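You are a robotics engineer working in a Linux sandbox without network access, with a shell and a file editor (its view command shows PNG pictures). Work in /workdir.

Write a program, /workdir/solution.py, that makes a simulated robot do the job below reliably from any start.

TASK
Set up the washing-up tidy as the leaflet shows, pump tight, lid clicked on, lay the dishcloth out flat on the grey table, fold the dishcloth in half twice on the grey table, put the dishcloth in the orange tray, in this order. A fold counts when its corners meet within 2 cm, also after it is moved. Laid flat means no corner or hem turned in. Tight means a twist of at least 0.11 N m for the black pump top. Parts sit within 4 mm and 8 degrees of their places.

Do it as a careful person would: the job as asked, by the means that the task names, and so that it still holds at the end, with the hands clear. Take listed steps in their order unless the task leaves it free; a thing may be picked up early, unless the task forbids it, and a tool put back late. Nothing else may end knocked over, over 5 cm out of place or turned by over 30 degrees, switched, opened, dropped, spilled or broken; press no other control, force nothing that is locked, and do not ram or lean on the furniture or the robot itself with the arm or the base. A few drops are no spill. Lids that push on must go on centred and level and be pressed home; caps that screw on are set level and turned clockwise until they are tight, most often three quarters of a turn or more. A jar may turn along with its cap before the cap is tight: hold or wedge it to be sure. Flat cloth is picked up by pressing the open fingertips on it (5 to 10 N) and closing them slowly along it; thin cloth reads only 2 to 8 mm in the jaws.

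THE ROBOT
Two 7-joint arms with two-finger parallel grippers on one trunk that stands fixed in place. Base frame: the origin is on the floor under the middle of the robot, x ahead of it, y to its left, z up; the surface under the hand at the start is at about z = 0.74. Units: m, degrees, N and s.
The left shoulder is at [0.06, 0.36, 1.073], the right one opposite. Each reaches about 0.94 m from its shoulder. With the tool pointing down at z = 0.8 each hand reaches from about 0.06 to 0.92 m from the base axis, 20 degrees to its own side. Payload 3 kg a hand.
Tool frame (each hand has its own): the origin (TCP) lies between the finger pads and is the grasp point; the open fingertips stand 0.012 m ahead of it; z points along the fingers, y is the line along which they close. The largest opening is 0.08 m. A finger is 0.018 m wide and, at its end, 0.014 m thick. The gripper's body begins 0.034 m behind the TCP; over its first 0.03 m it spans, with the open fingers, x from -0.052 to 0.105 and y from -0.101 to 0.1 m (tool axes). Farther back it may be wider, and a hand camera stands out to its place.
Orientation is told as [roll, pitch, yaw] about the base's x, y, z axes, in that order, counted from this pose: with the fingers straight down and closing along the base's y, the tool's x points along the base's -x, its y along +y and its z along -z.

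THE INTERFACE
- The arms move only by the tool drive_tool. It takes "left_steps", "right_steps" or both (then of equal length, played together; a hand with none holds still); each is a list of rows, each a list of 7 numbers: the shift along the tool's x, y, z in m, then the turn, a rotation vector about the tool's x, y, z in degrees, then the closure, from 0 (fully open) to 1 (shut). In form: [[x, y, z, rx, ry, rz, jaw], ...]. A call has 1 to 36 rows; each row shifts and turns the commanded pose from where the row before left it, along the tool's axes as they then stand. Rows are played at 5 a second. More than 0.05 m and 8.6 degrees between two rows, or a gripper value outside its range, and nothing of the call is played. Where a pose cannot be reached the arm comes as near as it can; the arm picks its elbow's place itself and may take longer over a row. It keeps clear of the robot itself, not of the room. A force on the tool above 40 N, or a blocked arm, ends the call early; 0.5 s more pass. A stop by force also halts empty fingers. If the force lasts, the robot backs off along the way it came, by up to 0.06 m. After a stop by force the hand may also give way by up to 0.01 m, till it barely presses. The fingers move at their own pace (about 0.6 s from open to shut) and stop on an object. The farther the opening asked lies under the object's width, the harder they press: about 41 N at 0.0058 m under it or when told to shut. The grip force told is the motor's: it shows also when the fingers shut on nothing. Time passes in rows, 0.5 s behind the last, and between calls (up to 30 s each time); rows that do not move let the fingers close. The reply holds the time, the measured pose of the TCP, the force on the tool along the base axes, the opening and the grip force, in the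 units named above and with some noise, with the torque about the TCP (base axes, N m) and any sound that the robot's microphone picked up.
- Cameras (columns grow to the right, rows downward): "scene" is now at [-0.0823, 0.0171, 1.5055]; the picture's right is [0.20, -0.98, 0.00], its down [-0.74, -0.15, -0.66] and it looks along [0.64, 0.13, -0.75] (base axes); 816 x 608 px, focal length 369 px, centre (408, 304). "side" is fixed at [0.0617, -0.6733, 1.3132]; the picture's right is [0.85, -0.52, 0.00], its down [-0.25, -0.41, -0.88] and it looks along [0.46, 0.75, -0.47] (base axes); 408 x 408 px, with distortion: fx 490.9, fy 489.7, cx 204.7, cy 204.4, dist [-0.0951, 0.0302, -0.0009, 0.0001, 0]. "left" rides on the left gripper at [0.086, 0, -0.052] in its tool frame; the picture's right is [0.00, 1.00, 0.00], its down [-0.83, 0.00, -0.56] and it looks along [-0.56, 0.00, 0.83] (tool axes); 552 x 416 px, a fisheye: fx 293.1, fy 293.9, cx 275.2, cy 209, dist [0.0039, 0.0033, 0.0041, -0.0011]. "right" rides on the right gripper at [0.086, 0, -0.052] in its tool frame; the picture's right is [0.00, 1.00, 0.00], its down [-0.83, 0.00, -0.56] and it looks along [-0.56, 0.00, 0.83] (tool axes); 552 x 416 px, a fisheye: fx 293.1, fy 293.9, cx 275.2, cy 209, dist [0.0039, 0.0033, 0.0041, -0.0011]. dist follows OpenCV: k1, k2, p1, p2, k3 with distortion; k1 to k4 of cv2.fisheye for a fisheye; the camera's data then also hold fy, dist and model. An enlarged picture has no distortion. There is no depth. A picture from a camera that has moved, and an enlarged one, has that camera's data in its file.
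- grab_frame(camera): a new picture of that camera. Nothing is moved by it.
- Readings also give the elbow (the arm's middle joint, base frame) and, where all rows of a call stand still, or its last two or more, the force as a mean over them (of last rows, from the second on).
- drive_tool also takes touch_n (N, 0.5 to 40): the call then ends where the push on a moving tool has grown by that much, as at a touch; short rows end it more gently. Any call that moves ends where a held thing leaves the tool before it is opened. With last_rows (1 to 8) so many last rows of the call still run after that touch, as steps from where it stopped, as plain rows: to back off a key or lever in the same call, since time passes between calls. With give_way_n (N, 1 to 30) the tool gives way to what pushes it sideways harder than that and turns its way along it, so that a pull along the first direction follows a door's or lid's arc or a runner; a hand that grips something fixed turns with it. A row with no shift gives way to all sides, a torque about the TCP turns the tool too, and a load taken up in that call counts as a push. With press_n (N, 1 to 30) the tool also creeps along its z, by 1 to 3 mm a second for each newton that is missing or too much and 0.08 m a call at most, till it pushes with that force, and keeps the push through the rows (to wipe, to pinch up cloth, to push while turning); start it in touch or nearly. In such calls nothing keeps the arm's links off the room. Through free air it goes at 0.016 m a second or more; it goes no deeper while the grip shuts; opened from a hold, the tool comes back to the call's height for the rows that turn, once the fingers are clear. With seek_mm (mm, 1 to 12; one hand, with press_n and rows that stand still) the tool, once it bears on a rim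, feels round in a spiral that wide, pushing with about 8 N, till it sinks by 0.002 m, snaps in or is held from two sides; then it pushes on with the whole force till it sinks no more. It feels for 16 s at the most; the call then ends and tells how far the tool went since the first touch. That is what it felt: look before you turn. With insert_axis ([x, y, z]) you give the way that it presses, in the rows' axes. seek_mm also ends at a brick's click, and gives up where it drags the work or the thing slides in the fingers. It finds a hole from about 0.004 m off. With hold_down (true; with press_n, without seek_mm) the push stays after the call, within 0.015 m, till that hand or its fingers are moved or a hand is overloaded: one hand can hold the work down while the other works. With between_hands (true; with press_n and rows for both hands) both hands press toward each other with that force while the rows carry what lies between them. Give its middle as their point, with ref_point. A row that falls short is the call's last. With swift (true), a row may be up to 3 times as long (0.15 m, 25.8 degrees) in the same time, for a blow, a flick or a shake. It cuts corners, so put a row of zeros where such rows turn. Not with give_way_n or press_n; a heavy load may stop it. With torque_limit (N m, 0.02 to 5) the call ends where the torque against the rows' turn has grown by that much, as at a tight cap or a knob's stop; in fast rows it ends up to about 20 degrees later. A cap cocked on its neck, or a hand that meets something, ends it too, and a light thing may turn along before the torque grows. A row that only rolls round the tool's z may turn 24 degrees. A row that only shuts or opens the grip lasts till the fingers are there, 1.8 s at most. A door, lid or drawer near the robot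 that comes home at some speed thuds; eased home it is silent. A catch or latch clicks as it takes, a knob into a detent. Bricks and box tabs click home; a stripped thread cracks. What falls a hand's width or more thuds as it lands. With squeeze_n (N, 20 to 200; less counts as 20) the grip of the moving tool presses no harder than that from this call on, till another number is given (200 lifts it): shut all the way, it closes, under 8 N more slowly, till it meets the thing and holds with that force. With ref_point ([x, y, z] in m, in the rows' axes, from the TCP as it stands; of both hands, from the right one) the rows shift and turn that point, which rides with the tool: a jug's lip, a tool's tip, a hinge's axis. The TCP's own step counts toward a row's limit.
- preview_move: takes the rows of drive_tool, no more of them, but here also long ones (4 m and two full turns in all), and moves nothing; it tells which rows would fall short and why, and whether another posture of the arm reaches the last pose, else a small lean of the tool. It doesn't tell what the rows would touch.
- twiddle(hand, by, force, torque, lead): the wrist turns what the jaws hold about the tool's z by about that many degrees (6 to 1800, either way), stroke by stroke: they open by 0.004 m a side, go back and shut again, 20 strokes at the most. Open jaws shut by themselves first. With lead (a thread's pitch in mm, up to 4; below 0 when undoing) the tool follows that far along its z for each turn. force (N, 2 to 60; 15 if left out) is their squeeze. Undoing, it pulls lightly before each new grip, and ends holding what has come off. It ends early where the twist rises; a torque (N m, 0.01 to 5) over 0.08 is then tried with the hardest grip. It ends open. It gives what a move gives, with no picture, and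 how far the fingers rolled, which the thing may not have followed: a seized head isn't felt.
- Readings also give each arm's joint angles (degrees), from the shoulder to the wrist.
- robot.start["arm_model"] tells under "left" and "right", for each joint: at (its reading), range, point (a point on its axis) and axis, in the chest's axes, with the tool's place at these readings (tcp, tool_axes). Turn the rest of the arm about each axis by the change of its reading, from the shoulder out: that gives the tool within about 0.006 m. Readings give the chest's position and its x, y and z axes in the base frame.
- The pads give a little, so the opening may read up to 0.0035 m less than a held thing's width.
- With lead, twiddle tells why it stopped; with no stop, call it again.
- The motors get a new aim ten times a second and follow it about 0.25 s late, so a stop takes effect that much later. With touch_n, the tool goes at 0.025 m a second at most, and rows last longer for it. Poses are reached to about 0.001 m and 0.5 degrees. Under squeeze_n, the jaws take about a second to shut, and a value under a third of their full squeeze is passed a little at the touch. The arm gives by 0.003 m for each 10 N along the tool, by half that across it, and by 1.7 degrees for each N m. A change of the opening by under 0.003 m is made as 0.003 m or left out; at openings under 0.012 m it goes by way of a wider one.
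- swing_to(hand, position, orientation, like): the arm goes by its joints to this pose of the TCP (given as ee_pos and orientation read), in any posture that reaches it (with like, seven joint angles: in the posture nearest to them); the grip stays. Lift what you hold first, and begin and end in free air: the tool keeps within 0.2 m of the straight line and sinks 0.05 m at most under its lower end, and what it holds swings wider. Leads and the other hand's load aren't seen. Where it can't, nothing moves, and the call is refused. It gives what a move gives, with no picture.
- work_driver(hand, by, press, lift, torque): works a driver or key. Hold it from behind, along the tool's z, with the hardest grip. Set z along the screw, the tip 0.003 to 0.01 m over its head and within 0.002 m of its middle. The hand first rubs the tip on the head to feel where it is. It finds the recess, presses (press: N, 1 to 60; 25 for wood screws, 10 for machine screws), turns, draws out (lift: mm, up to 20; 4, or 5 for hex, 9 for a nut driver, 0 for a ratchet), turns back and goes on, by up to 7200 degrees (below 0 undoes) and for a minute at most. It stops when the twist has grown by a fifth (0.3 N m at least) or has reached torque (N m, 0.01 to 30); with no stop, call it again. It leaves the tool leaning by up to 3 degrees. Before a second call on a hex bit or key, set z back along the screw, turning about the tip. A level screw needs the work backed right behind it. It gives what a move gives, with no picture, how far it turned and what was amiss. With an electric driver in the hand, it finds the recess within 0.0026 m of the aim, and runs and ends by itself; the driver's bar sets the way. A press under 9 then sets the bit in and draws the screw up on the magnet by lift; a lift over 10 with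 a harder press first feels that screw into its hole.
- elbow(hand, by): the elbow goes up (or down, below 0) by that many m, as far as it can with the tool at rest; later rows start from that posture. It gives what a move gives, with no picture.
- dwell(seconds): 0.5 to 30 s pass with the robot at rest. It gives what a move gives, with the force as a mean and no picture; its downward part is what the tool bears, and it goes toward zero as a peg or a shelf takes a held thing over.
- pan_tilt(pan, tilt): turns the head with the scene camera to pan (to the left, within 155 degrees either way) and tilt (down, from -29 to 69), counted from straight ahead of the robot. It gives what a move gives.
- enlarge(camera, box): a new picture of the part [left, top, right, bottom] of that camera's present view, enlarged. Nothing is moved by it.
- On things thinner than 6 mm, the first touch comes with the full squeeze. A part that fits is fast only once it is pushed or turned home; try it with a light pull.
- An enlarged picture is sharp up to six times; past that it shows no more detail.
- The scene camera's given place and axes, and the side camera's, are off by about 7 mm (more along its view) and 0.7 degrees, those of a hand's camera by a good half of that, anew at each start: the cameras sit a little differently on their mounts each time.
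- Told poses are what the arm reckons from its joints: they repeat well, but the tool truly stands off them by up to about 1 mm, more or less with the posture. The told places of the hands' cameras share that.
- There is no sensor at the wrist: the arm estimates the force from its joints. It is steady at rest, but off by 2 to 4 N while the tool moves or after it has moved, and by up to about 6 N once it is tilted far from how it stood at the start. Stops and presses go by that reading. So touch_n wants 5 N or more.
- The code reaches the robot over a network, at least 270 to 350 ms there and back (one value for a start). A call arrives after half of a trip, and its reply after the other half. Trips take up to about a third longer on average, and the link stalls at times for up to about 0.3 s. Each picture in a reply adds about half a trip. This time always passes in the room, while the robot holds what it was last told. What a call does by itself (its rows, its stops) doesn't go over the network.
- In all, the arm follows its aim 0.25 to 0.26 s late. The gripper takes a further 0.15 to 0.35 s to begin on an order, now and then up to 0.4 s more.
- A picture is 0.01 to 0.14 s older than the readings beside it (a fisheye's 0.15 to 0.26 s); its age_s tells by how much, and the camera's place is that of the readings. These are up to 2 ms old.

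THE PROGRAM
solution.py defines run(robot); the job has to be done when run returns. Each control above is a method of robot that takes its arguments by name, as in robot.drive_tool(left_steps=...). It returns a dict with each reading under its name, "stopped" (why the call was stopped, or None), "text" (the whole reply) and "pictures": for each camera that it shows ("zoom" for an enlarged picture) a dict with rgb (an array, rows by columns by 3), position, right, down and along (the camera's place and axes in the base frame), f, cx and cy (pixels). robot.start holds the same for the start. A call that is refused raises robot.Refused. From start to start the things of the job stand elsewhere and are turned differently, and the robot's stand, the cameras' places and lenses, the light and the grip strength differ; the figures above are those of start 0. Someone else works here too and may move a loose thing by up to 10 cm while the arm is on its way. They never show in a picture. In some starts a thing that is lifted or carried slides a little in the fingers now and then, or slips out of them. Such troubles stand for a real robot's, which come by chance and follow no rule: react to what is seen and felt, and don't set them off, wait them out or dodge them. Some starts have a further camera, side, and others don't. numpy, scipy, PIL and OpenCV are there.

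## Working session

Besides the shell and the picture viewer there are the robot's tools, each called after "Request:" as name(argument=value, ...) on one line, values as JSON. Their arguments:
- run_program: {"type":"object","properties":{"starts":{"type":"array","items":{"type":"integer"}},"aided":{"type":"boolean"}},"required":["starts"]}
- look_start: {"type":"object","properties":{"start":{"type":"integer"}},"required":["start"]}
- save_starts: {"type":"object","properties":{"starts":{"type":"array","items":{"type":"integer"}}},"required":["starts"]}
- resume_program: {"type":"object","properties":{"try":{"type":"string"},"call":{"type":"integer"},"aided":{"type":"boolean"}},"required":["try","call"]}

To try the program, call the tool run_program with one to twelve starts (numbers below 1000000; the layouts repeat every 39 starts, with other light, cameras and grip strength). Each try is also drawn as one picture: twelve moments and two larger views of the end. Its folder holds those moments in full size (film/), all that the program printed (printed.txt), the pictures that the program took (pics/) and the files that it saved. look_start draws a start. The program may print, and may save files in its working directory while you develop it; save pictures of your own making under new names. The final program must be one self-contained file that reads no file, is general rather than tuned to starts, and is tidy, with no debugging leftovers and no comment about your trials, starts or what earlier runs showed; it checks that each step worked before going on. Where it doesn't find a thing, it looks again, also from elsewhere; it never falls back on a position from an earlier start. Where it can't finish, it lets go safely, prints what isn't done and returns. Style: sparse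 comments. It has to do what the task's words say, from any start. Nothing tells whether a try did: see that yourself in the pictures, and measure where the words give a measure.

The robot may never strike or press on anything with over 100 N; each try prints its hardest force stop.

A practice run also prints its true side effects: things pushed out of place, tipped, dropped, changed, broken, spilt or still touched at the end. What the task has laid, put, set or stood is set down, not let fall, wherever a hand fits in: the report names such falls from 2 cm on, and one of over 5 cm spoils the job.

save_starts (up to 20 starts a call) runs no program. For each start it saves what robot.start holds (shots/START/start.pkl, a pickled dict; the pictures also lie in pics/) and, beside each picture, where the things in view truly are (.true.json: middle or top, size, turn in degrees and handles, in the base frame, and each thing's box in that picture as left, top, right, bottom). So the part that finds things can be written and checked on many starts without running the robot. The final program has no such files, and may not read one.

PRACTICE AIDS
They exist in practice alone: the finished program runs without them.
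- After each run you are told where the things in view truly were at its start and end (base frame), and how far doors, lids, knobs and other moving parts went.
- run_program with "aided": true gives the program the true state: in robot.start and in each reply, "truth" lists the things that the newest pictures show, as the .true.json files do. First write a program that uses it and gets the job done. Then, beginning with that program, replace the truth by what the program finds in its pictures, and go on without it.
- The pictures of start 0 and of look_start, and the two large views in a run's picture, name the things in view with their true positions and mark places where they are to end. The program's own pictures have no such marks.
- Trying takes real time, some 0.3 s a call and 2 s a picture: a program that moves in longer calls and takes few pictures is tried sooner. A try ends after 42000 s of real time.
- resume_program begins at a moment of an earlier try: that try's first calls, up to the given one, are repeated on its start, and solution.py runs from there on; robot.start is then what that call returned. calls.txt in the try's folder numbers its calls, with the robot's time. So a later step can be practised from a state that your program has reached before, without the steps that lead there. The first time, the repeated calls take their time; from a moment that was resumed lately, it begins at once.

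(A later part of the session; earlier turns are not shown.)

```bash
cd /workdir && cat src/f_tidy.py
```

```text
# ---------------------------------------------------------------- setting up the tidy

YAWS = np.arange(-180, 180, 10.0)
RISE = 0.12
ATTEMPTS = 18
# The widths by which a lying part can be held, and where along it.
WAISTS = {'bottle': {0.05: (0.012, 0.04, 0.066), 0.026: (0.092,)}, 'pump': {0.034: (COLLAR,)}, 'brush': {0.032: (0.05,), 0.047: (0.022,)},
          'tin': {0.044: (0.01, 0.038, 0.065)}, 'dish': {0.056: (0.014,)}}
PROBES = np.array(sorted((0.0013 * (i * heading(0) + j * heading(60)) for i, j in lattice(range(-4, 5), range(-4, 5))), key=lambda p: norm(p * (1, 1.3, 0))))[1:31]


def holder_of(name):
    return STACKED[name][0] if name in STACKED else 'base'


def tool_on(pose, grip):
    return Pose(on(pose, grip.pos), pose.axes @ grip.axes)


def glares(name, pose):
    """The shine on a lying tin hides its outline from close by."""
    return name == 'tin' and lies(pose)


def opening(name, pose, width):
    return width + (0.034 if glares(name, pose) else 0.02)


def grip_yaws(name, pose):
    if lies(pose):
        level = bearing(np.cross(UP, pose.axes[:, 2]) @ pose.axes) + 90
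        return level, level + 180
    return YAWS[np.abs(wrap(YAWS, 180)) <= 40] if name == 'pump' else YAWS


class Tidy:
    """The left hand sets up the tidy. A grip is the tool's pose in the frame of the part."""

    def __init__(self, body, room, eyes):
        self.body, self.room, self.eyes, self.hand = body, room, eyes, body.left
        self.origin, self.failures, self.misses, self.random = None, 0, [], np.random.default_rng(0)

    def work(self):
        for name in PARTS:
            self.insist(self.fit, name)
            if name == 'pump':
                self.insist(self.screw_down)
        self.insist(self.click_lid)

    def insist(self, step, *arguments):
        for self.failures in range(ATTEMPTS):
            try:
                return step(*arguments)
            except Trouble as trouble:
                log('TROUBLE', trouble)  #DEV
                self.withdraw()
                if self.failures == ATTEMPTS - 1:
                    raise trouble
                self.take_stock()

    def take_stock(self):
        """Surveys the table. A part that shows in none of its usual poses is moved, so that it falls into one."""
        for _ in range(4):
            with suppress(Trouble):
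                return self.eyes.survey()
            self.rescue(min(PARTS, key=lambda name: self.eyes.fits.get(name, 9)))
        self.eyes.survey()

    def rescue(self, name):
        """Takes a part by its middle and lays it down in the open; one that seems to stand may be upside down, and is turned onto its side."""
        hand, room, pose = self.hand, self.room, self.room.things[name]
        grips = lattice(YAWS, (0, 20, -20), (0.018, 0.028, 0.04)) if lies(pose) else lattice(YAWS, [-30], ROUND[name][-1][-1] - vec(0, 0.008, 0.016))
        options = [(at_height(middle_of(name, pose), TABLE + z), tool_axes(yaw, pitch), abs(pitch) / 15 + 60 * z + self.random.uniform(0, 2)
                    + 15 * (heading(yaw + 90) @ pose.axes[:, 2]) ** 2, None) for yaw, pitch, z in grips]
        stations = [s for s in hand.stations(options, room.solids(name, 'cloth'), 0.074, RISE, near=solids_of(name, pose)) if s.cost < 13]
        room.lifted.add(name)
        try:
            if not stations:
                return self.coax(name)
            hand.set_gap(0.074)
            station = hand.swing(stations, room.solids())
            log('RESCUE', name, station.pos, round(station.cost, 1))  #DEV
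            self.lower(station.pos + 0.003 * UP, 0.06, 0.002)
            hand.set_gap(0)
            hand.move(station.above)
            log('   gap', hand.gap)  #DEV
            if hand.gap < 0.002:
                return self.coax(name)
            self.origin, hand.load = station, balls(np.zeros(3), 0.045)
            self.set_down(name, self.landings(name, station.axes if lies(pose) else tool_axes(0, 45)))
        except Trouble:
            log('   rescue failed', sys.exc_info()[1])  #DEV
            self.withdraw()

    def landings(self, name, axes):
        solids, spots = self.room.solids(name), self.free_spots() + 0.02 * UP
        spaces = clearance(solids[1:], balls(spots, 0.04)[:, None])
        options = [(spot, spin(yaw * UP) @ axes, self.risk(spot, space), None) for spot, space in zip(spots, spaces) for yaw in YAWS[::3]]
        return self.hand.stations(options, solids, OPEN, RISE, keep=150)

    def coax(self, name):
        """Drags a part toward the open under the shut fingertips; across its axis it rolls, half as far as they go."""
        hand, room, pose = self.hand, self.room, self.room.things[name]
        solids, body, across = room.solids(name), spheres_of(name, pose), np.cross(UP, pose.axes[:, 2])
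        crest, shifts = at_height(middle_of(name, pose), body[:, 2].max()), 0.06 * heading(np.arange(0, 360, 15))
        spaces = clearance(solids[1:], carried(body, np.linspace(0, 1, 5)[:, None, None] * shifts, np.eye(3)))
        costs = (400 * np.maximum(np.minimum(spaces[0], 0.003) - spaces.min(0), 0) + 60 * np.maximum(room.front + 0.12 - (crest + shifts)[:, 0], 0)
                 - 60 * clearance(solids[1:], balls(crest + shifts + 0.04 * UP)[:, None]) + self.random.uniform(0, 1 + self.failures / 6, len(shifts)))
        rolls = (shifts @ across)[:, None] * across
        strokes = (shifts + rolls) * (0.018 / np.maximum(norm(rolls), 0.018))[:, None]
        options = []
        for yaw, pitch, behind in lattice(YAWS[::2], (0, 15, -15, 30, -30, 45, -45, 60), (0.25, 0.05)):
            axes = tool_axes(yaw, pitch)
            pos = crest - axes @ (-0.009 * np.sign(pitch), 0, 0.012) - behind * (strokes @ across)[:, None] * across
            free = clearance(solids, carried(np.vstack([PALM, finger_spheres(0)]), pos + strokes, axes)) > 0.004
            options += [(p, axes, cost + abs(pitch) / 15 - 5 * behind, stroke) for p, cost, stroke in zip(pos[free], costs[free], strokes[free])]
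        hand.set_gap(0)
        station = hand.swing(hand.stations(options, solids, 0, RISE, 0.002, keep=150), room.solids())
        log('COAX', name, crest, station.tag, round(station.cost, 1), 'pitch %.0f' % np.degrees(np.arcsin(station.axes[2, 0])))  #DEV
        if self.lower(station.pos - 0.012 * UP, 0.06, 0.002) > -0.004:
            hand.move(hand.pos - 0.002 * UP)
            hand.move(hand.aim.pos + station.tag, step=0.004, touch_n=14)
        hand.move(at_height(hand.pos, station.above[2]))

    def withdraw(self):
        """Sets down what is held where it came from, lets go and lifts the hand."""
        hand = self.hand
        if self.origin:
            hand.set_gap(0)
        if self.origin and hand.gap > 0.003:
            hand.move(at_height(hand.pos, max(hand.pos[2], TABLE + 0.17)))
            hand.swing([self.origin], self.room.solids())
            self.lower(self.origin.pos, 0.01)
        self.let_go()
        hand.move(at_height(hand.pos, max(hand.pos[2], TABLE + 0.2)), step=0.02)

    def reach(self, pos):
        if self.hand.move(pos, touch_n=8)['stopped'] or norm(self.hand.pos - pos) > 0.006:
            raise Trouble('something is in the way')

    def lower(self, pos, slowly, step=0.005):
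        """Goes down till the held part bears; gives how far above `pos` that is."""
        if not self.hand.move(pos + slowly * UP, touch_n=8)['stopped']:
            self.hand.move(pos - 0.006 * UP, touch_n=6, step=step)
        log('   short by %.4f' % (self.hand.pos[2] - pos[2]))  #DEV
        return self.hand.pos[2] - pos[2]

    def feel_in(self, pos, rim):
        """Tries places round `pos`, lifting in between so as to drag nothing, till the part goes into its seat."""
        hand = self.hand
        level = hand.pos[2]
        for offset in PROBES @ spin(bearing(hand.axes[:, 1]) * UP - 90 * UP).T:
            stops = [at_height(hand.aim.pos, level + 0.0025)] + [at_height(pos + offset, level + z) for z in (0.0025, 0.0025, 0, -0.0025, -0.005, -0.007)]
            self.body.play({hand: [(stop, hand.aim.axes, hand.jaw) for stop in stops]}, touch_n=6)
            if hand.pos[2] < level - min(0.4 * rim, 0.004) or 'snap' in self.body.heard:
                return self.lower(pos + offset, min(hand.pos[2] - pos[2], 0.004))
        return level - pos[2]

    def let_go(self):
        """Opens a little; at the height of the pump, wide enough to clear its spout."""
        hand = self.hand
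        hand.move(hand.pos + 0.0005 * UP)
        hand.set_gap(OPEN if hand.pos[2] > TABLE + 0.1 else min(hand.gap + 0.011, OPEN))
        self.origin, hand.load = None, np.zeros((0, 4))

    def picks(self, name, grips, width):
        pose = self.room.things[name]
        options = [(*tool_on(pose, grip), self.random.uniform(0, self.failures), grip) for grip in grips]
        return self.hand.stations(options, self.room.solids(name), opening(name, pose, width), RISE, 0.0015, near=solids_of(name, pose))

    def puts(self, name, grip):
        room, holder, seat = self.room, holder_of(name), self.room.seat(name)
        options = [(*tool_on(upright(seat, yaw), grip), 0, grip) for yaw in YAWS]
        gap, rise = (OPEN, 0.09) if name == 'pump' else (PARTS[name].width + 0.008, TABLE + 0.12 - seat[2])
        return self.hand.stations(options, room.solids(name, holder), gap, rise, 0.0015, near=solids_of(holder, room.things[holder]))

    def free_spots(self):
        return lattice(self.room.front + np.arange(0.09, 0.33, 0.035), self.room.wall - np.arange(0.13, 0.5, 0.04), [TABLE])

    def risk(self, spot, space):
        """A part is best put down well away from other things and from the table's edge."""
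        return crowding(space / 4) + 20 * max(self.room.front + 0.2 - spot[0], 0)

    def stands(self, name, grip):
        solids, spots = self.room.solids(name), self.free_spots()
        spaces = clearance(solids[1:], balls(spots + 0.02 * UP, ROUND[name][0][0])[:, None])
        options = [(*tool_on(upright(spot, yaw), grip), self.risk(spot, space), grip) for spot, space in zip(spots, spaces) if space > 0.015 for yaw in YAWS[::3]]
        return self.hand.stations(options, solids, PARTS[name].width + 0.012, RISE, keep=150)

    def plan(self, name):
        """How awkward the best grip is that also serves to put the part down, and its stations."""
        pose, part, best = self.room.things[name], PARTS[name], (99, None)
        for rank, lean in enumerate((45, 55, 35, 65, 75) if lies(pose) else (0, 10, 20, 30, 40, 50, 60)):
            for pitch, height in lattice(list({lean, -lean}), part.grips):
                extra = rank + 30 * (height - part.grips[0])
                if extra + 0.5 > best[0]:
                    continue
                if name in ('dish', 'lid', 'pump') and not lies(pose):
                    height += 0.009 * np.sin(np.radians(lean)) + 0.004 * (name == 'pump')
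                picks = self.picks(name, [Pose(height * UP, tool_axes(yaw, pitch)) for yaw in grip_yaws(name, pose)], part.width)
                puts = picks and (self.stands if lies(pose) and name != 'pump' else self.puts)(name, picks[0].tag)
                if puts and extra + picks[0].cost + puts[0].cost < best[0]:
                    best = extra + picks[0].cost + puts[0].cost, picks
                    log('PLAN', name, round(best[0], 1), pitch, round(height, 4), 'room %.4f %.4f' % (picks[0].room, puts[0].room))  #DEV
        return best

    def pick(self, name, stations, width):
        hand, room, pose = self.hand, self.room, self.room.things[name]
        if not stations:
            self.rescue(name)
            raise Trouble(f'the {name} cannot be reached')
        hand.set_gap(opening(name, pose, width))
        station = hand.swing(stations, room.solids())
        self.reach(station.pos + 0.07 * UP)
        if not glares(name, pose):
            pose = self.eyes.confirm(name, pose, turn=10 * (name == 'pump' or lies(pose)), share=0.75 if lies(pose) else 1)
        grip = station.tag
        pos, axes = tool_on(pose, grip)
        hand.move(pos + 0.06 * UP, axes)
        self.reach(pos)
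        hand.set_gap(0)
        log('   gap', hand.gap)  #DEV
        if abs(hand.gap + 0.0013 - width) > 0.0035:
            raise Trouble(f'the grip on the {name} has missed')
        self.origin, self.misses = station._replace(pos=pos, axes=axes, above=pos + RISE * UP), []
        hand.load = spheres_of(name, Pose(-grip.pos @ grip.axes, grip.axes.T))
        del room.things[name]
        room.lifted.add(name)
        if hand.move(pos + RISE * UP, step=0.02)['stopped'] or hand.gap < width - 0.008:
            raise Trouble(f'the {name} has slipped')
        return grip

    def carry(self, name, stations, level=None):
        width = self.hand.gap
        station = self.hand.swing(stations, self.room.solids(), level)
        if self.hand.gap < 0.75 * width:
            raise Trouble(f'the {name} has slipped')
        return station

    def set_down(self, name, stations):
        station = self.carry(name, stations)
        log('PLAN set down', station.pos, round(station.cost, 1))  #DEV
        self.lower(station.pos, 0.012)
        self.let_go()
        self.hand.move(at_height(self.hand.pos, station.above[2]))

    def make_ready(self, name):
        """Brings a part that has fallen, or that the hand keeps missing, into a pose from which it can be fitted."""
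        room = self.room
        self.misses.append(room.things[name].pos)
        tries = (norm(self.misses - self.misses[-1]) < 0.02).sum()
        if tries > 2 and tries % 2:
            self.eyes.reconsider(name)
        pose = room.things[name]
        if tries > 2 and (lies(pose) or pose.pos[2] < TABLE + 0.003):
            self.rescue(name)
            self.take_stock()
        elif lies(pose) and self.plan(name)[0] > 3 + 6 * tries:
            self.lay_free(name)
            self.take_stock()
        if lies(room.things[name]) and name != 'pump':
            self.set_down(name, self.stands(name, self.pick(name, self.plan(name)[1], PARTS[name].width)))
            self.take_stock()
            if lies(room.things[name]):
                raise Trouble(f'the {name} does not stand')

    def check_seated(self, name, sights=None):
        self.eyes.confirm(name, self.room.things[name], 0.004, 15 * (name == 'pump'), 0.6, sights)
        self.room.fitted.append(name)
        self.misses = []

    def fit(self, name):
        hand, room, part = self.hand, self.room, PARTS[name]
        self.make_ready(name)
        if norm(room.things[name].pos - room.seat(name)) < 0.004:
            return self.check_seated(name, [self.eyes.visit(room.seat(name), 0.3)])
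        grip = self.pick(name, self.plan(name)[1], part.width)
        station = self.carry(name, self.puts(name, grip), None if name == 'pump' else 12)
        seat = self.find_seat(name)
        pos, self.body.heard = seat + grip.pos, ''
        hand.move(at_height(pos, hand.aim.pos[2]))
        short = self.lower(pos, part.rim + 0.006)
        if 0.55 * part.rim < short < part.rim + 0.008:
            short = self.feel_in(pos, part.rim)
        # A pump that stays cocked on the neck comes level under the grips that screw it down.
        if not -0.0045 < short < (part.rim + 0.005 if name == 'pump' else 0.55 * part.rim) and 'snap' not in self.body.heard:
            raise Trouble(f'the {name} does not go into its place')
        if name in ('pump', 'lid'):
            hand.press(*((8, 5) if name == 'pump' else (21, 10)))
        self.let_go()
        room.things[name] = upright(at_height(hand.pos, seat[2]), bearing((hand.axes @ grip.axes.T)[:, 0]))
        hand.move(at_height(hand.pos, station.above[2]))
        self.check_seated(name)

    def find_seat(self, name):
        """Looks past the held part; where that hides too much, the holder stays where it was last seen."""
        room, holder, sights = self.room, holder_of(name), [self.eyes.look(wide=True)]
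        with suppress(Trouble):
            known = room.things[holder]
            seen = self.eyes.confirm(holder, known, turn=5 * (holder == 'base'), sights=sights)
            if name != 'pump' or norm(seen.pos - known.pos) > 0.005:
                room.place(holder, seen)
        if holder != 'base':
            return room.seat(name)
        well, fit = settle(name + ' well', sights, upright(at_height(room.seat(name), TABLE)), 0.002)
        told(name + ' well', well, fit, upright(at_height(room.seat(name), TABLE)))  #DEV
        return well.pos + WELL_FLOOR * UP if fit > 0.35 else room.seat(name)

    def lay_free(self, name):
        """A lying part that cannot be taken as needed is taken in any other way and laid down in the open."""
        hand, room, part, pose = self.hand, self.room, PARTS[name], self.room.things[name]
        tops = heading(bearing(UP @ pose.axes) + np.arange(-30, 31, 15))
        holds = {width: [Pose(z * UP + 0.004 * top, tool_axes(bearing(top) + flip, pitch)) for z in heights for top in tops for flip in (0, 180)
                         for pitch in range(-120, 121, 15)] for width, heights in WAISTS[name].items()}
        if name == 'pump':
            sides = [(side, axis) for side in tops for axis in (UP, -UP)]
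            holds[0.04] = [Pose(0.07 * UP + 0.0165 * side + shift * np.cross(side, UP), np.c_[np.cross(side, axis), axis, -side])
                           for side, axis in sides for shift in (0, 0.005, -0.005)]
            holds[0.006] = [Pose(z * UP + 0.003 * side, spin(pitch * np.cross(side, UP)) @ np.c_[axis, np.cross(axis, side), -side])
                            for side, axis in sides for z in (0.03, 0.015) for pitch in (0, 17, -17, 35)]
        choices = [(self.picks(name, [g for g in grips if (pose.axes @ g.axes)[2, 2] < -0.75], width), width) for width, grips in holds.items()]
        stations, width = min(choices, key=lambda c: c[0][0].cost + 2 * (c[1] < 0.01) if c[0] else 99)
        grip = self.pick(name, stations, width)
        solids = room.solids()[1:]
        places = [lying(spot, yaw, np.sign(pose.axes[2, 1]), False) if name == 'pump' else toppled(name, spot, yaw)
                  for spot in self.free_spots() for yaw in YAWS[::3]]
        again = [(*tool_on(place, Pose(part.grips[0] * UP, tool_axes(yaw, pitch))), 0, place) for place in places
                 if clearance(solids, spheres_of(name, place)) > 0.015 for yaw in grip_yaws(name, place) for pitch in (45, -45)]
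        again = hand.stations(again, room.solids(), part.width + 0.02, RISE, 0.0015, keep=150)
        options = [(*tool_on(s.tag, grip), s.cost + self.risk(s.pos, clearance(solids, spheres_of(name, s.tag))), grip) for s in again]
        log('PLAN relay', width)  #DEV
        self.set_down(name, hand.stations(options, solids, width + 0.015, RISE))

    def plan_strokes(self):
        """Stations at the pump from which the hand can turn it clockwise by a quarter turn."""
        hand, room = self.hand, self.room
        pos = room.things['pump'].pos + 0.065 * UP
        solids, best = room.solids('pump', 'bottle'), (99, None)
        turns = spin(np.r_[0:-91:-10][:, None] * UP)[:, None]
        for rank, pitch in enumerate((0, 15, -15, 30, -30)):
            stations = best[0] > rank + 1 and hand.stations([(pos, tool_axes(yaw, pitch), 0, None) for yaw in YAWS], solids, OPEN, 0.07)
            if not stations:
                continue
            axes = turns @ np.array([s.axes for s in stations])
            q, fine = hand.chain.follow(np.array([s.q for s in stations]), np.broadcast_to(pos, axes.shape[:-1]), axes)
            space = np.minimum(clearance(solids, carried(np.vstack([PALM, finger_spheres(OPEN)]), pos, axes)), clearance(solids, hand.chain.spheres(q)) / 2).min(0)
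            cost = (np.array([s.cost for s in stations]) + rank + crowding(space) + 99 * ((space < 0.002) | ~fine.all(0))
                    + np.maximum(15 - hand.chain.leeway(q).min(0), 0) / 5 + np.maximum(45 - q[..., 3].min(0), 0) / 10)
            if cost.min() < best[0]:
                best = cost.min(), [stations[i] for i in np.argsort(cost) if cost[i] < 99]
                log('PLAN strokes', round(best[0], 1), pitch, round(bearing(-best[1][0].axes[:, 0])))  #DEV
        if not best[1]:
            raise Trouble('there is no room to turn the pump')
        return best[1]

    def stroke(self, station, most, force=0, parts=1):
        """Grips the collar clear of the spout and turns it clockwise by up to `most`; gives the angle and the mean twist."""
        hand, pump = self.hand, self.room.things['pump']
        grip, notch = at_height(pump.pos, station.pos[2]), 2.5
        knuckles = balls(lattice([-0.009, 0, 0.009], [-0.029, 0.029], [-0.012, -0.018, -0.024]), 0.004)
        fingers = np.vstack([finger_spheres(gap) for gap in (0.034, 0.046, 0.058)] + [knuckles, PALM])
        free = clearance(solids_of('pump', pump)[-1:], carried(fingers, grip, spin(np.arange(0, 360, notch)[:, None] * UP) @ station.axes)) > 0.001
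        late = lambda turned: next((n for n in range(36) if free[turned - n]), 99)
        most = max(round(most / notch), 1)
        if late(0) > 36:
            raise Trouble('the spout is in the way')
        turn = notch * max(range(1, min(36 - late(0), most) + 1), key=lambda n: 1.01 * n - late(n) * (n < most))
        way = hand.path(grip + 0.012 * UP, spin(-notch * late(0) * UP) @ station.axes, turn=8.4)
        self.body.play({hand: way + hand.path(grip, start=way[-1])})
        hand.set_gap(0)
        if not 0.03 < hand.gap < 0.0345:
            raise Trouble('the grip on the pump has missed')
        rest, twists = hand.force[2], []
        for _ in range(3 if force > 15 else force > 0):
            if hand.force[2] - rest < force - 2:
                hand.move(hand.aim.pos - GIVE * (force - hand.force[2] + rest) * UP, count=2)
        for _ in range(parts):
            if hand.move(axes=spin(-turn / parts * UP) @ hand.aim.axes, turn=8.4)['stopped']:
                raise Trouble('the pump jams')
            twists.append(hand.torque[2])
        log('   stroke late %.0f turn %.0f force %.0f twist %.2f z %.4f' % (notch * late(0), turn, hand.force[2], np.mean(twists), hand.pos[2]))  #DEV
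        self.room.things['pump'] = Pose(pump.pos, spin(-turn * UP) @ pump.axes)
        self.body.play({hand: [(grip, hand.aim.axes, 1), (grip, hand.aim.axes, 0)]})
        return turn, np.mean(twists)

    def find_pump(self, station, screwed=0.0):
        """Looks at the pump on the bottle; gives how far its spout is anticlockwise of where the leaflet shows it."""
        room, sights = self.room, []
        self.hand.move(station.above)
        for turn in (-80, 0):
            self.hand.move(station.above, spin(turn * UP) @ station.axes, turn=8.4)
            sights.append(self.eyes.look(wide=True))
        known = room.things['pump']
        seen = self.eyes.confirm('pump', Pose(known.pos - screwed * UP, known.axes), 0.005, 60, sights=sights)
        pump = Pose(known.pos if norm(seen.pos[:2] - known.pos[:2]) < 0.004 else seen.pos + screwed * UP, seen.axes)
        room.things['base'] = self.eyes.confirm('base', room.things['base'], turn=8, share=0.5, sights=sights)
        room.things.update(pump=pump, bottle=upright(at_height(pump.pos, TABLE + WELL_FLOOR)))
        return wrap(bearing(pump.axes[:, 0]) - bearing(room.things['base'].axes[:, 0]) + 90)

    def screw_down(self):
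        """Pressed into its well, the bottle holds against the twist; unpressed, it turns along till the spout points right."""
        self.hand.set_gap(OPEN)
        station = self.hand.swing(self.plan_strokes(), self.room.solids())
        self.find_pump(station)
        turned = 0
        while turned < 700:
            turned += self.stroke(station, 90, 10 if turned < 500 else 22)[0]
        for force in (30, 31, 32):
            twist = self.stroke(station, 45, force, 6)[1] - self.stroke(station, 45, 0, 6)[1]
            log('   twist %.2f' % twist)  #DEV
            if twist > 0.12:
                break
        for _ in range(4):
            rest = self.find_pump(station, 0.004)
            log('   spout off %.0f' % rest)  #DEV
            if abs(rest) < 5:
                break
            rest = rest % 360 - 14 * (rest % 360 > 40)
            while rest > 1.5:
                rest -= self.stroke(station, rest)[0]

    def click_lid(self):
        hand, room = self.hand, self.room
        for force in (30, 35):
            if 'snap' in self.body.heard:
                return
            hand.set_gap(0.012)
            options = [(room.things['lid'].pos + 0.029 * UP, tool_axes(yaw, pitch), abs(pitch) / 10, None) for yaw in YAWS for pitch in (0, 15, -15, 30, -30)]
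            station = hand.swing(hand.stations(options, room.solids('lid', 'tin'), 0.012, 0.07), room.solids())
            lid = self.eyes.confirm('lid', room.things['lid'], share=0.6)
            self.lower(lid.pos + 0.029 * UP, 0.01)
            hand.press(force, 12)
            hand.move(station.above)
```

```bash
cd /workdir && cat src/b_room.py && grep -n "park\|go_home" src/*.py | grep -v "^src/a_core" && grep -n "STOW" -A30 runs/052_start277/log.txt | grep "PLAN" | head; cat dev/p5.py
```

```text
# ---------------------------------------------------------------- the things

# Round parts as stacked cylinders (radius, from, to) on their own z axis; the pump's spout lies along its x.
ROUND = {
    'bottle': [(0.025, 0, 0.076), (0.02, 0.076, 0.082), (0.013, 0.082, 0.0993)],
    'dish': [(0.028, 0, 0.028)],
    'brush': [(0.0235, 0, 0.03), (0.016, 0.03, 0.064)],
    'tin': [(0.022, 0, 0.075)],
    'lid': [(0.0225, 0, 0.017)],
    'pump': [(0.003, 0, 0.05), (0.017, 0.05, 0.066), (0.01, 0.066, 0.09)]}
BOXES = {'base': (0.216, 0.08, 0.022), 'block': (0.048, 0.048, 0.056), 'tray': (0.19, 0.24, 0.022)}
WELLS = {'bottle': (-0.07, 0.026), 'dish': (0.0, 0.029), 'tin': (0.07, 0.023)}
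STACKED = {'pump': ('bottle', 0.04), 'brush': ('dish', 0.004), 'lid': ('tin', 0.069)}
# In the leaflet's order: the heights to grip each part at, its width there, and how much higher it stands on the rim of its seat.
Part = namedtuple('Part', 'grips width rim')
PARTS = {'bottle': Part((0.069, 0.074), 0.05, 0.016), 'pump': Part((0.062,), 0.034, 0.0095), 'dish': Part((0.029,), 0.056, 0.016),
         'brush': Part((0.052,), 0.032, 0.024), 'tin': Part((0.052, 0.062), 0.044, 0.016), 'lid': Part((0.0185,), 0.045, 0.006)}
WELL_FLOOR = 0.006
COLLAR = 0.058


def upright(pos, yaw=0.0):
    return Pose(np.array(pos, float), spin(yaw * UP))


def on(pose, local):
    return pose.pos + np.asarray(local, float) @ pose.axes.T


def solids_of(name, pose):
    if name in BOXES:
        return [box(on(pose, UP * BOXES[name][2] / 2), BOXES[name], pose.axes)]
    solids = [cylinder(pose.pos, pose.axes[:, 2], *part) for part in ROUND[name]]
    if name == 'pump':
        solids.append(box(on(pose, (0.02, 0, 0.086)), (0.028, 0.008, 0.008), pose.axes))
    return solids


def spheres_of(name, pose):
    rims = [(r * np.cos(a), r * np.sin(a), z) for r, *ends in ROUND[name] for z in ends for a in np.arange(8) * np.pi / 4]
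    return balls(on(pose, rims), 0.002)


class Room:
    """What is known of where things are. The table stands square to the robot, between a wall on the left and a counter."""

    def __init__(self):
        self.things, self.fitted, self.lifted = {}, [], set()
        self.front, self.wall = 0.24, 0.53
        self.cloth = np.zeros((0, 4))

    def solids(self, *without):
        solids = [half_space(TABLE * UP, UP), half_space(vec(0, self.wall, 0), vec(0, -1, 0)),
                  half_space(vec(self.front + 0.71, 0, 0), vec(-1, 0, 0)),
                  box(vec(self.front + 0.4, self.wall - 1.4, 0.5), (0.9, 1.0, 0.86)),
                  box(vec(-0.03, 0, TABLE / 2), (0.36, 1.1, TABLE)), cylinder(vec(-0.15, 0, 0), UP, 0.1, 0, 1.7)]
        if 'base' not in self.things:
            return solids + [box(vec(0.7, 0.1, TABLE), (0.9, 1.2, 0.25)), box(vec(0.9, 0.3, TABLE), (0.4, 0.8, 0.56))]
        solids.append(box(vec(self.leaflet_foot() + 0.096, self.wall - 0.29, TABLE + 0.1325), (0.012, 0.58, 0.335), spin([0, 36, 0])))
        if len(self.cloth) and 'cloth' not in without:
            solids.append(cluster(self.cloth))
        return solids + [s for name, pose in self.things.items() if name not in without for s in solids_of(name, pose)]

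    def leaflet_foot(self):
        """The leaflet leans back from a line behind the base."""
        return max(self.front + 0.45, on(self.things['base'], lattice([-0.108, 0.108], [-0.04, 0.04], [0]))[:, 0].max())

    def seat(self, name):
        if name in WELLS:
            return on(self.things['base'], (WELLS[name][0], 0, WELL_FLOOR))
        holder, height = STACKED[name]
        return self.things[holder].pos + height * UP

    def place(self, name, pose):
        """Notes where a thing is; what is fitted to the base goes along with it."""
        self.things[name] = pose
        for part in self.fitted * (name == 'base'):
            self.things[part] = Pose(self.seat(part), self.things[part].axes)
src/d_parts.py:241:        self.hand.other.park(solids)
src/g_courses.py:94:        hands[0].other.park(self.room.solids())
src/g_laundry.py:132:        parked = upright((min(self.front + 0.55, 0.94), self.room.wall - 0.789, TABLE), 90)
src/g_laundry.py:142:        self.move_tray(parked)
src/h_run.py:18:            hand.park(room.solids())
612-   PLAN right 0.4 -90
629-   PLAN right 4.5 (array([ 0.4561, -0.0363,  0.76  ]), np.float64(-6.90030224122595))
"""Planning of the cloth steps on the saved layouts, with an ideal cloth."""
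from p1 import *
class F3(Fake):
    def reply(s):
        r=Fake.reply(s)
        for n in ('left','right'):
            if s.gap[n]<0.001: r[n+'_finger_gap']=0.004
        return r
class Seen:
    def __init__(s,q): s.q=q; s.centre=q.mean(0); s.edge=q; s.share=1
    def quad(s):
        q=s.q[np.argsort(bearing(s.q-s.q.mean(0)))]; return np.roll(q,-(np.roll(q,-1,0)-q)[:,1].argmin(),0).copy()
    def near_side(s): return np.array([0,sides_of(s.quad())[0]])
class E(Eyes):
    def look(s,wide=False): return None
    def find_tray(s):
        s.visit(s.room.things['tray'].pos,0.5,(0,10,20,30,40,50),-45+np.array([0,15,-15,30,-30])); return s.room.things['tray']
    def find_cloth(s,centre):
        s.visit(centre,0.47,(0,10,20,30)); q=s.q
        s.room.cloth=balls(np.linspace(np.linspace(q[0],q[1],8),np.linspace(q[3],q[2],8),8).reshape(-1,3)+.011*UP,.02); return Seen(q)
class L(Laundry):
    def slide(s,start,end,turn=0.0,gap=0.07):
        Laundry.slide(s,start,end,turn,gap); s.eyes.q=end-0.003*unit(end-start)+(s.eyes.q-start)@spin(turn*UP).T
def assembled(n):
    room=layout(n)
    if os.environ.get('MOVE'):
        r=np.random.default_rng(n+100*int(os.environ['MOVE'])); d=vec(r.choice([.241,.291,.341,.391,.441])-room.front,r.choice([.549,.599,.649])-room.wall,0)
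        room.front+=d[0]; room.wall+=d[1]; room.things={k:Pose(p.pos+d,p.axes) for k,p in room.things.items()}; room.cloth[:,:3]+=d
    for name in PARTS:
        room.things[name]=upright(room.seat(name),bearing(room.things['base'].axes[:,0])-90); room.fitted.append(name)
    return room
def rect(front,y,length,width,yaw=0):
    return vec(front+.027+length/2,y,TABLE)+np.array([(-1,1,0),(-1,-1,0),(1,-1,0),(1,1,0)])*(length/2,width/2,0)@spin(yaw*UP).T
if __name__=='__main__':
  mod.trace=lambda *a:None
  out=[]
  mod.log=lambda *a: out.append(' '.join(map(str,a)).replace('   PLAN ','').replace('np.float64','').replace(', ',',')) if 'inset' in str(a[0]) or 'PLAN' in str(a[0]) and ('both' in a[0] or float(a[0].split()[-1])>4) else None
  for n in map(int,sys.argv[1:]):
   for length,width in (CLOTH[::-1],CLOTH):
    f=F3(n); body=Body(f); room=assembled(n); eyes=E(body,room); job=L(body,room,eyes); t0=time.process_time(); out.clear()
    try:
        job.home=eyes.find_tray()
        job.move_tray(upright((min(job.front+0.55,0.94),room.wall-0.789,TABLE),90))
        eyes.q=rect(room.front,job.lane,length,width,3); job.centre=job.middle
        out.append('T'); job.turn_over(job.look()); quad=eyes.q=rect(room.front,job.lane,length,width)
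        out.append('M'); job.smooth(job.look().quad(),(2,1),(3,0))
        if length<.3:
            out.append("W"); job.swivel(job.look().quad()); raise Trouble("end")
        for step in (job.fold,job.fold,job.stow):
            out.append(step.__name__[0].upper()); eyes.q=step(quad); quad=np.roll(job.check_shape(eyes.q),1,0)
    except Trouble as e: out.append('!!! %s'%e)
    print(n,'%.2f %.2f'%(room.front,room.wall),length,'t %.0f cpu %.0f'%(f.t,time.process_time()-t0),' | '.join(out),flush=True)
```

```bash
cd /workdir && cat src/d_parts.py | sed -n 215,445p
```

```text
    return Pose(at_height(collar, TABLE + height) - COLLAR * axes[:, 2], axes)


def light_steps(sight, start, across, along):
    """Places on a line over the table top, and how the light rises there on most lines beside it."""
    places = start + np.arange(0, 0.3, 0.0005)[:, None] * across
    light = np.median(sight.sample(places[:, None] + np.linspace(0, 1, 60)[:, None] * along, sight.maps['light']), 1)
    return places, ndimage.gaussian_filter1d(light, 2, order=1)


class Eyes:
    """Finds things with the left hand's camera."""

    def __init__(self, body, room):
        self.body, self.room, self.hand = body, room, body.left
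        self.mount, self.grey, self.fits, self.surveyed = np.zeros(6), None, {}, None

    def look(self, wide=False):
        reply = self.body.call('grab_frame', camera='left') if wide else self.body.call('enlarge', camera='left', box=[110, 0, 440, 295])
        picture = reply['pictures']['left' if wide else 'zoom']
        if self.grey is None:
            self.grey = table_shade(View(picture))
        return Sight(picture, self.hand.axes, self.mount, self.grey)

    def visit(self, target, distance, leans=(0, 10, 20), yaws=np.arange(-180, 180, 15.0)):
        solids = self.room.solids()
        self.hand.other.park(solids)
        self.hand.swing(self.hand.stations(viewpoints(target, distance, leans, yaws), solids, self.hand.gap, 0.0), solids)
        return self.look()

    def explore(self):
        """Finds the table and all that is on it, and how the camera sits on its mount."""
        room = self.room
        first = self.visit(vec(0.48, 0.3, TABLE), 0.5, yaws=(0, -15, 15))
        self.find_edges(first)
        self.survey(calibrate=True)
        first.correct(self.mount)
        self.find_edges(first)
        self.find_tray()
        self.find_cloth(vec(room.front + 0.26, room.wall - 0.5, TABLE))

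    def find_edges(self, sight):
        places, rise = light_steps(sight, vec(0.2, 0.05, TABLE), heading(0), vec(0, 0.45, 0))
        steps = np.flatnonzero((rise > 0.035) & (rise == ndimage.maximum_filter1d(rise, 21)))
        if not len(steps):
            raise Trouble('the front edge of the table is not in view')
        self.room.front = places[steps[-1], 0]
        places, rise = light_steps(sight, vec(self.room.front + 0.02, 0.45, TABLE), heading(90), vec(0.25, 0, 0))
        self.room.wall = places[rise.argmin(), 1] + 0.01
        log('edges %.4f %.4f' % (self.room.front, self.room.wall))  #DEV

    def find_tray(self):
        room = self.room
        places = [vec(room.front + x, room.wall - y, TABLE) for x, y in ((0.24, 0.72), (0.42, 0.76), (0.2, 0.6))]
        places.insert(0, room.things['tray'].pos if 'tray' in room.things else places[0])
        for centre, yaw in zip(places, (-45, 0, -30, -60)):
            sight = self.visit(centre, 0.5, (0, 10, 20, 30, 40, 50), yaw + np.array([0, 15, -15, 30, -30]))
            pose, fit = settle('tray', [sight], scan('tray', [sight], centre, 0.2, spin(YAW_STEPS['tray'][:, None] * UP), slack=0.002)[0], 0.006, 4)
            told('tray', pose, fit)  #DEV
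            if fit > LEAST_FIT['tray']:
                room.things['tray'] = pose
                return pose
        raise Trouble('the tray is not in view')

    def find_cloth(self, centre):
        room = self.room
        places = [centre] + [vec(room.front + x, room.wall - y, TABLE) for y in (0.55, 0.75, 0.3) for x in (0.3, 0.05)]
        for _ in range(8):
            centre = places.pop(0) if places else centre
            try:
                outline = Outline(self.visit(centre, 0.47, (0, 10, 20, 30)), centre)
            except Trouble:
                continue
            room.cloth = outline.spheres()
            told_cloth(outline)  #DEV
            if outline.whole:
                return outline
            places.insert(0, outline.centre)
        raise Trouble('cannot find the dishcloth')

    def survey(self, calibrate=False):
        """Finds the base and the parts that are not yet in it, from three sides."""
        room, self.fits = self.room, {}
        lost = [name for name in ('base', 'bottle', 'dish', 'tin', 'lid', 'block', 'brush', 'pump') if name not in room.fitted]
        for inset, yaws in ((0.25, (0, 80, -150)), (0.4, (-45, 45, -110)), (0.18, (-20, 110, -90))):
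            centre, sights = vec(room.front + 0.23, room.wall - inset, TABLE), []
            for distance, leans, yaw in zip((0.5, 0.46, 0.46), ((0, 10, 20), (15, 5, 25), (10, 0, 20)), yaws):
                try:
                    sights.append(self.visit(centre, distance, leans, yaw + np.array([0, 15, -15, 30, -30])))
                except Trouble:
                    continue
            if len(sights) < 1 + calibrate:
                continue
            if calibrate:
                self.find_parts(sights, lost, centre)
                self.calibrate(sights)
            for sight in sights * bool(room.lifted):
                sight.overlook(vec(room.front, room.wall - 0.7, TABLE), vec(room.front, room.wall, TABLE))
            lost, calibrate, self.surveyed = self.find_parts(sights, lost, centre), False, (sights, centre)
            if not lost:
                break
            if room.lifted:
                room.lifted.update(lost)
        if lost:
            raise Trouble('cannot find the ' + ', '.join(lost))
        for name in CUPS:
            if lies(room.things[name]):
                self.find_mouth(name, sights)

    def find_mouth(self, name, sights):
        """Looks closer at a lying cup, and tells its dark mouth from its bottom."""
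        cup, depth = self.room.things[name], ROUND[name][0][-1]
        with suppress(Trouble):
            sights = sights + [self.visit(middle_of(name, cup), 0.35)]
        cup = settle(name, sights, cup, 0.01, 40)[0]
        told(name, cup, 9)  #DEV
        middle, yaws = middle_of(name, cup), bearing(cup.axes[:, 2]) + np.array([0, 180])
        facing = lambda sight, yaw: unit(sight.pos - middle - depth / 2 * heading(yaw)) @ heading(yaw)
        with suppress(Trouble):
            sights = sights + [self.visit(middle, 0.3, (45, 35, 25, 15), lattice(yaws, (0, 20, -20, 40, -40)).sum(1))]
        sight, yaw = max(((sight, yaw) for sight in sights for yaw in yaws), key=lambda view: facing(*view))
        light = lambda radius: sight.sample(on(toppled(name, middle, yaw), hoop(radius, depth))[None], sight.maps['light']).mean()
        log('   mouth light %.2f rim %.2f at %.0f facing %.2f' % (light(0.006), light(0.0265) - light(0.019), yaw, facing(sight, yaw)))  #DEV
        closed = light(0.006) > -0.8 if name == 'tin' else light(0.0265) - light(0.019) < 0.18
        self.room.things[name] = toppled(name, middle, yaw + 180 * closed)

    def find_parts(self, sights, names, centre):
        """Searches round `centre`; gives the names of the things that do not show."""
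        room, lost = self.room, []
        taken = [half_space(vec(room.front, 0, 0), AHEAD), half_space(vec(0, room.wall, 0), -LEFT)]
        taken += [solid for name, pose in room.things.items() if name not in names + room.fitted for solid in solids_of(name, pose)]
        for name in names:
            found = [settle(name, sights, guess, 0.008 + 0.004 * lies(guess), {'base': 4, 'block': 10, 'pump': 20}.get(name, 15 * lies(guess)))
                     for guess in self.guesses(name, sights, centre, taken)]
            hidden = [bool(room.fitted) if name == 'base' else name not in ('pump', 'dish') and pose.pos[2] > TABLE + 0.003 and not lies(pose)
                      for pose, _ in found]
            fits = [fit / LEAST_FIT[guise(name, pose)] / (0.65 if partly else 1) for (pose, fit), partly in zip(found, hidden)]
            if name in room.lifted or name == 'base': log('   guesses', [(guise(name, p), round(f, 2)) for p, f in found][:9])  #DEV
            pose, fit = found[np.argmax(fits)][0], max(fits)
            told(name, pose, fit)  #DEV
            if fit < 1 and name in PARTS and room.lifted:
                pose, fit = max((pose, fit), self.hunch(name, sights, centre), key=lambda find: find[1])
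            if fit > min(self.fits.get(name, -9), 1):
                room.place(name, pose)
                self.fits[name] = fit
            if fit > 0.8:
                taken += solids_of(name, pose)
            if fit <= 1:
                lost.append(name)
        return lost

    def guesses(self, name, sights, centre, taken):
        """Rough poses of a thing: where it stands or lies free, and in or on its seat."""
        room = self.room
        taken = taken + ([] if name == 'base' else [half_space((room.leaflet_foot() + 0.02) * AHEAD, -AHEAD)])
        if name == 'pump':
            turns = [lying(centre, yaw, side, False).axes for yaw in range(0, 360, 15) for side in (1, -1)]
            rough = scan(name, sights, centre, 0.31, turns, taken, 0.017, 0.004)[0]
            poses = [lying(on(rough, COLLAR * UP), bearing(rough.axes[:, 2]), side, tipped) for side in (1, -1) for tipped in (False, True)]
            poses += [upright(room.things['block'].pos + 0.006 * UP, yaw) for yaw in range(0, 360, 40)]
        elif name == 'base' and room.fitted:
            known = room.things[name]
            poses = [known] + scan(name, sights, known.pos, 0.12, spin(np.arange(-40, 41, 4)[:, None] * UP) @ known.axes, taken)[:1]
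        else:
            poses = scan(name, sights, centre, 0.29, spin(YAW_STEPS.get(name, np.zeros(1))[:, None] * UP), taken)[:2]
        if name in room.lifted and name in PARTS:
            poses += [upright(room.seat(name) + high * UP, yaw) for high in (0, PARTS[name].rim) for yaw in range(0, 360, 40 if name == 'pump' else 360)]
        if name in room.lifted and 'lying ' + name in LOOKS:
            turns = [toppled(name, centre, yaw).axes for yaw in range(0, 180 if name in CUPS else 360, 15)]
            rough = scan('lying ' + name, sights, centre, 0.31, turns, taken + [cluster(room.cloth)], ROUND[name][0][0], 0.004)
            ways = [(pose, 0) for pose in rough] if name in CUPS else [(rough[0], 0), (rough[0], 180)]
            poses += [toppled(name, middle_of(name, pose), bearing(pose.axes[:, 2]) + turn) for pose, turn in ways]
        return poses

    def hunch(self, name, sights, centre):
        """A rough pose of a part in an odd pose, mostly from its colour or from what it hides of the base; its fit stays under 1."""
        room, grid = self.room, ground_grid(centre, 0.33, 0.004)
        if name == 'tin':
            pose, fit = settle('upturned tin', sights, scan('upturned tin', sights, centre, 0.29, [np.eye(3)], room.solids(name)[1:])[0], 0.008)
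            log('   UPTURNED', pose.pos, round(float(fit), 2))  #DEV
            if fit > LEAST_FIT['upturned tin']:
                return pose, 0.99
        space = lambda solids: clearance(solids, balls(grid.reshape(-1, 3) + 0.012 * UP)[:, None]).reshape(grid.shape[:2])
        shows = lambda kind, z: np.min([sight.sample(grid + z * UP, sight.maps[kind]) for sight in sights], 0)
        free = (space(room.solids(name, 'base', 'cloth')[1:]) > 0.01) & (grid[..., 0] > room.front) & (grid[..., 0] < room.leaflet_foot() + 0.02)
        layers = [(space(solids_of('base', room.things['base'])) < -0.004) * shows('paler than the base', 0.026)]
        layers += [shows(HUES[name], z) for z in (0.015, 0.025, 0.035, 0.045) if name in HUES]
        layer = max((cv2.GaussianBlur(free * layer, (0, 0), 3) for layer in layers), key=np.max)
        patches = ndimage.label(layer > 0.6 * layer.max() - 1e-6)[0]
        points = grid[patches == patches.flat[layer.argmax()]]
        axes = spin(bearing(np.linalg.svd(points - points.mean(0), full_matrices=False)[2][0]) * UP) @ spin([0, 90, 0])
        log('   HUNCH', name, points.mean(0), 'along %.0f score %.2f' % (bearing(axes[:, 2]), layer.max()))  #DEV
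        return Pose(points.mean(0) + 0.025 * UP - middle_of(name, Pose(np.zeros(3), axes)), axes), min(2 * layer.max(), 0.9 + 0.09 * layer.max())

    def reconsider(self, name):
        """Goes by the hunch, if that is strong and tells something new."""
        known, (pose, fit) = self.room.things[name], self.hunch(name, *self.surveyed)
        elsewhere = norm((middle_of(name, pose) - middle_of(name, known))[:2]) > 0.025
        if fit > 0.9 and (elsewhere or name in WELLS and not lies(known) and known.pos[2] > TABLE + 0.003):
            self.room.things[name] = pose

    def calibrate(self, sights):
        """The mount for which all pictures agree on where the rims are."""
        things = self.room.things
        rims = {**{name + ' well': (upright(on(things['base'], (x, 0, 0))), 0.022) for name, (x, _) in WELLS.items()},
                **{name: (things[name], ROUND[name][-1][-1]) for name in ('bottle', 'dish', 'tin', 'lid')}}
        heights = np.array([TABLE + top for _, top in rims.values()])
        found = [[settle(name, [sight], pose, 0.012) for name, (pose, _) in rims.items()] for sight in sights]
        pixels = [sight.project(np.array([at_height(pose.pos, z) for (pose, _), z in zip(row, heights)])) for sight, row in zip(sights, found)]
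        trust = np.array([[fit > LEAST_FIT.get(name, 0.4) for name, (_, fit) in zip(rims, row)] for row in found])[..., None] + 1e-6

        def misfit(mount):
            for sight in sights:
                sight.correct(mount)
            places = np.array([sight.on_plane(p, heights)[:, :2] for sight, p in zip(sights, pixels)])
            spacing = (norm(places[:, 0] - places[:, 2]) - WELLS['tin'][0] + WELLS['bottle'][0]) * trust[:, 0, 0] * trust[:, 2, 0]
            return vec((trust * (places - (trust * places).sum(0) / trust.sum(0))).ravel() / 0.0004, spacing / 0.0002, mount / usual)

        usual = np.repeat([0.004, 0.4], 3)
        self.mount = least_squares(misfit, np.zeros(6), x_scale=usual, loss='soft_l1').x
        log('mount', self.mount * np.repeat([1000, 1], 3), 'rms %.2f' % np.sqrt(np.mean(misfit(self.mount) ** 2)), 'trusted', trust.sum().round())  #DEV
        for sight in sights:
            sight.correct(self.mount)

    def confirm(self, name, pose, reach=0.012, turn=0.0, share=1.0, sights=None):
        """The thing's pose, if it is about where it is expected."""
        found, fit = settle(name, sights or [self.look(wide=True)], pose, reach, turn)
        told(name, found, fit, pose)  #DEV
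        if fit < share * LEAST_FIT[guise(name, pose)] or norm(found.pos - pose.pos) > 2 * reach:
            raise Trouble(f'the {name} is not where it was')
        return found
```

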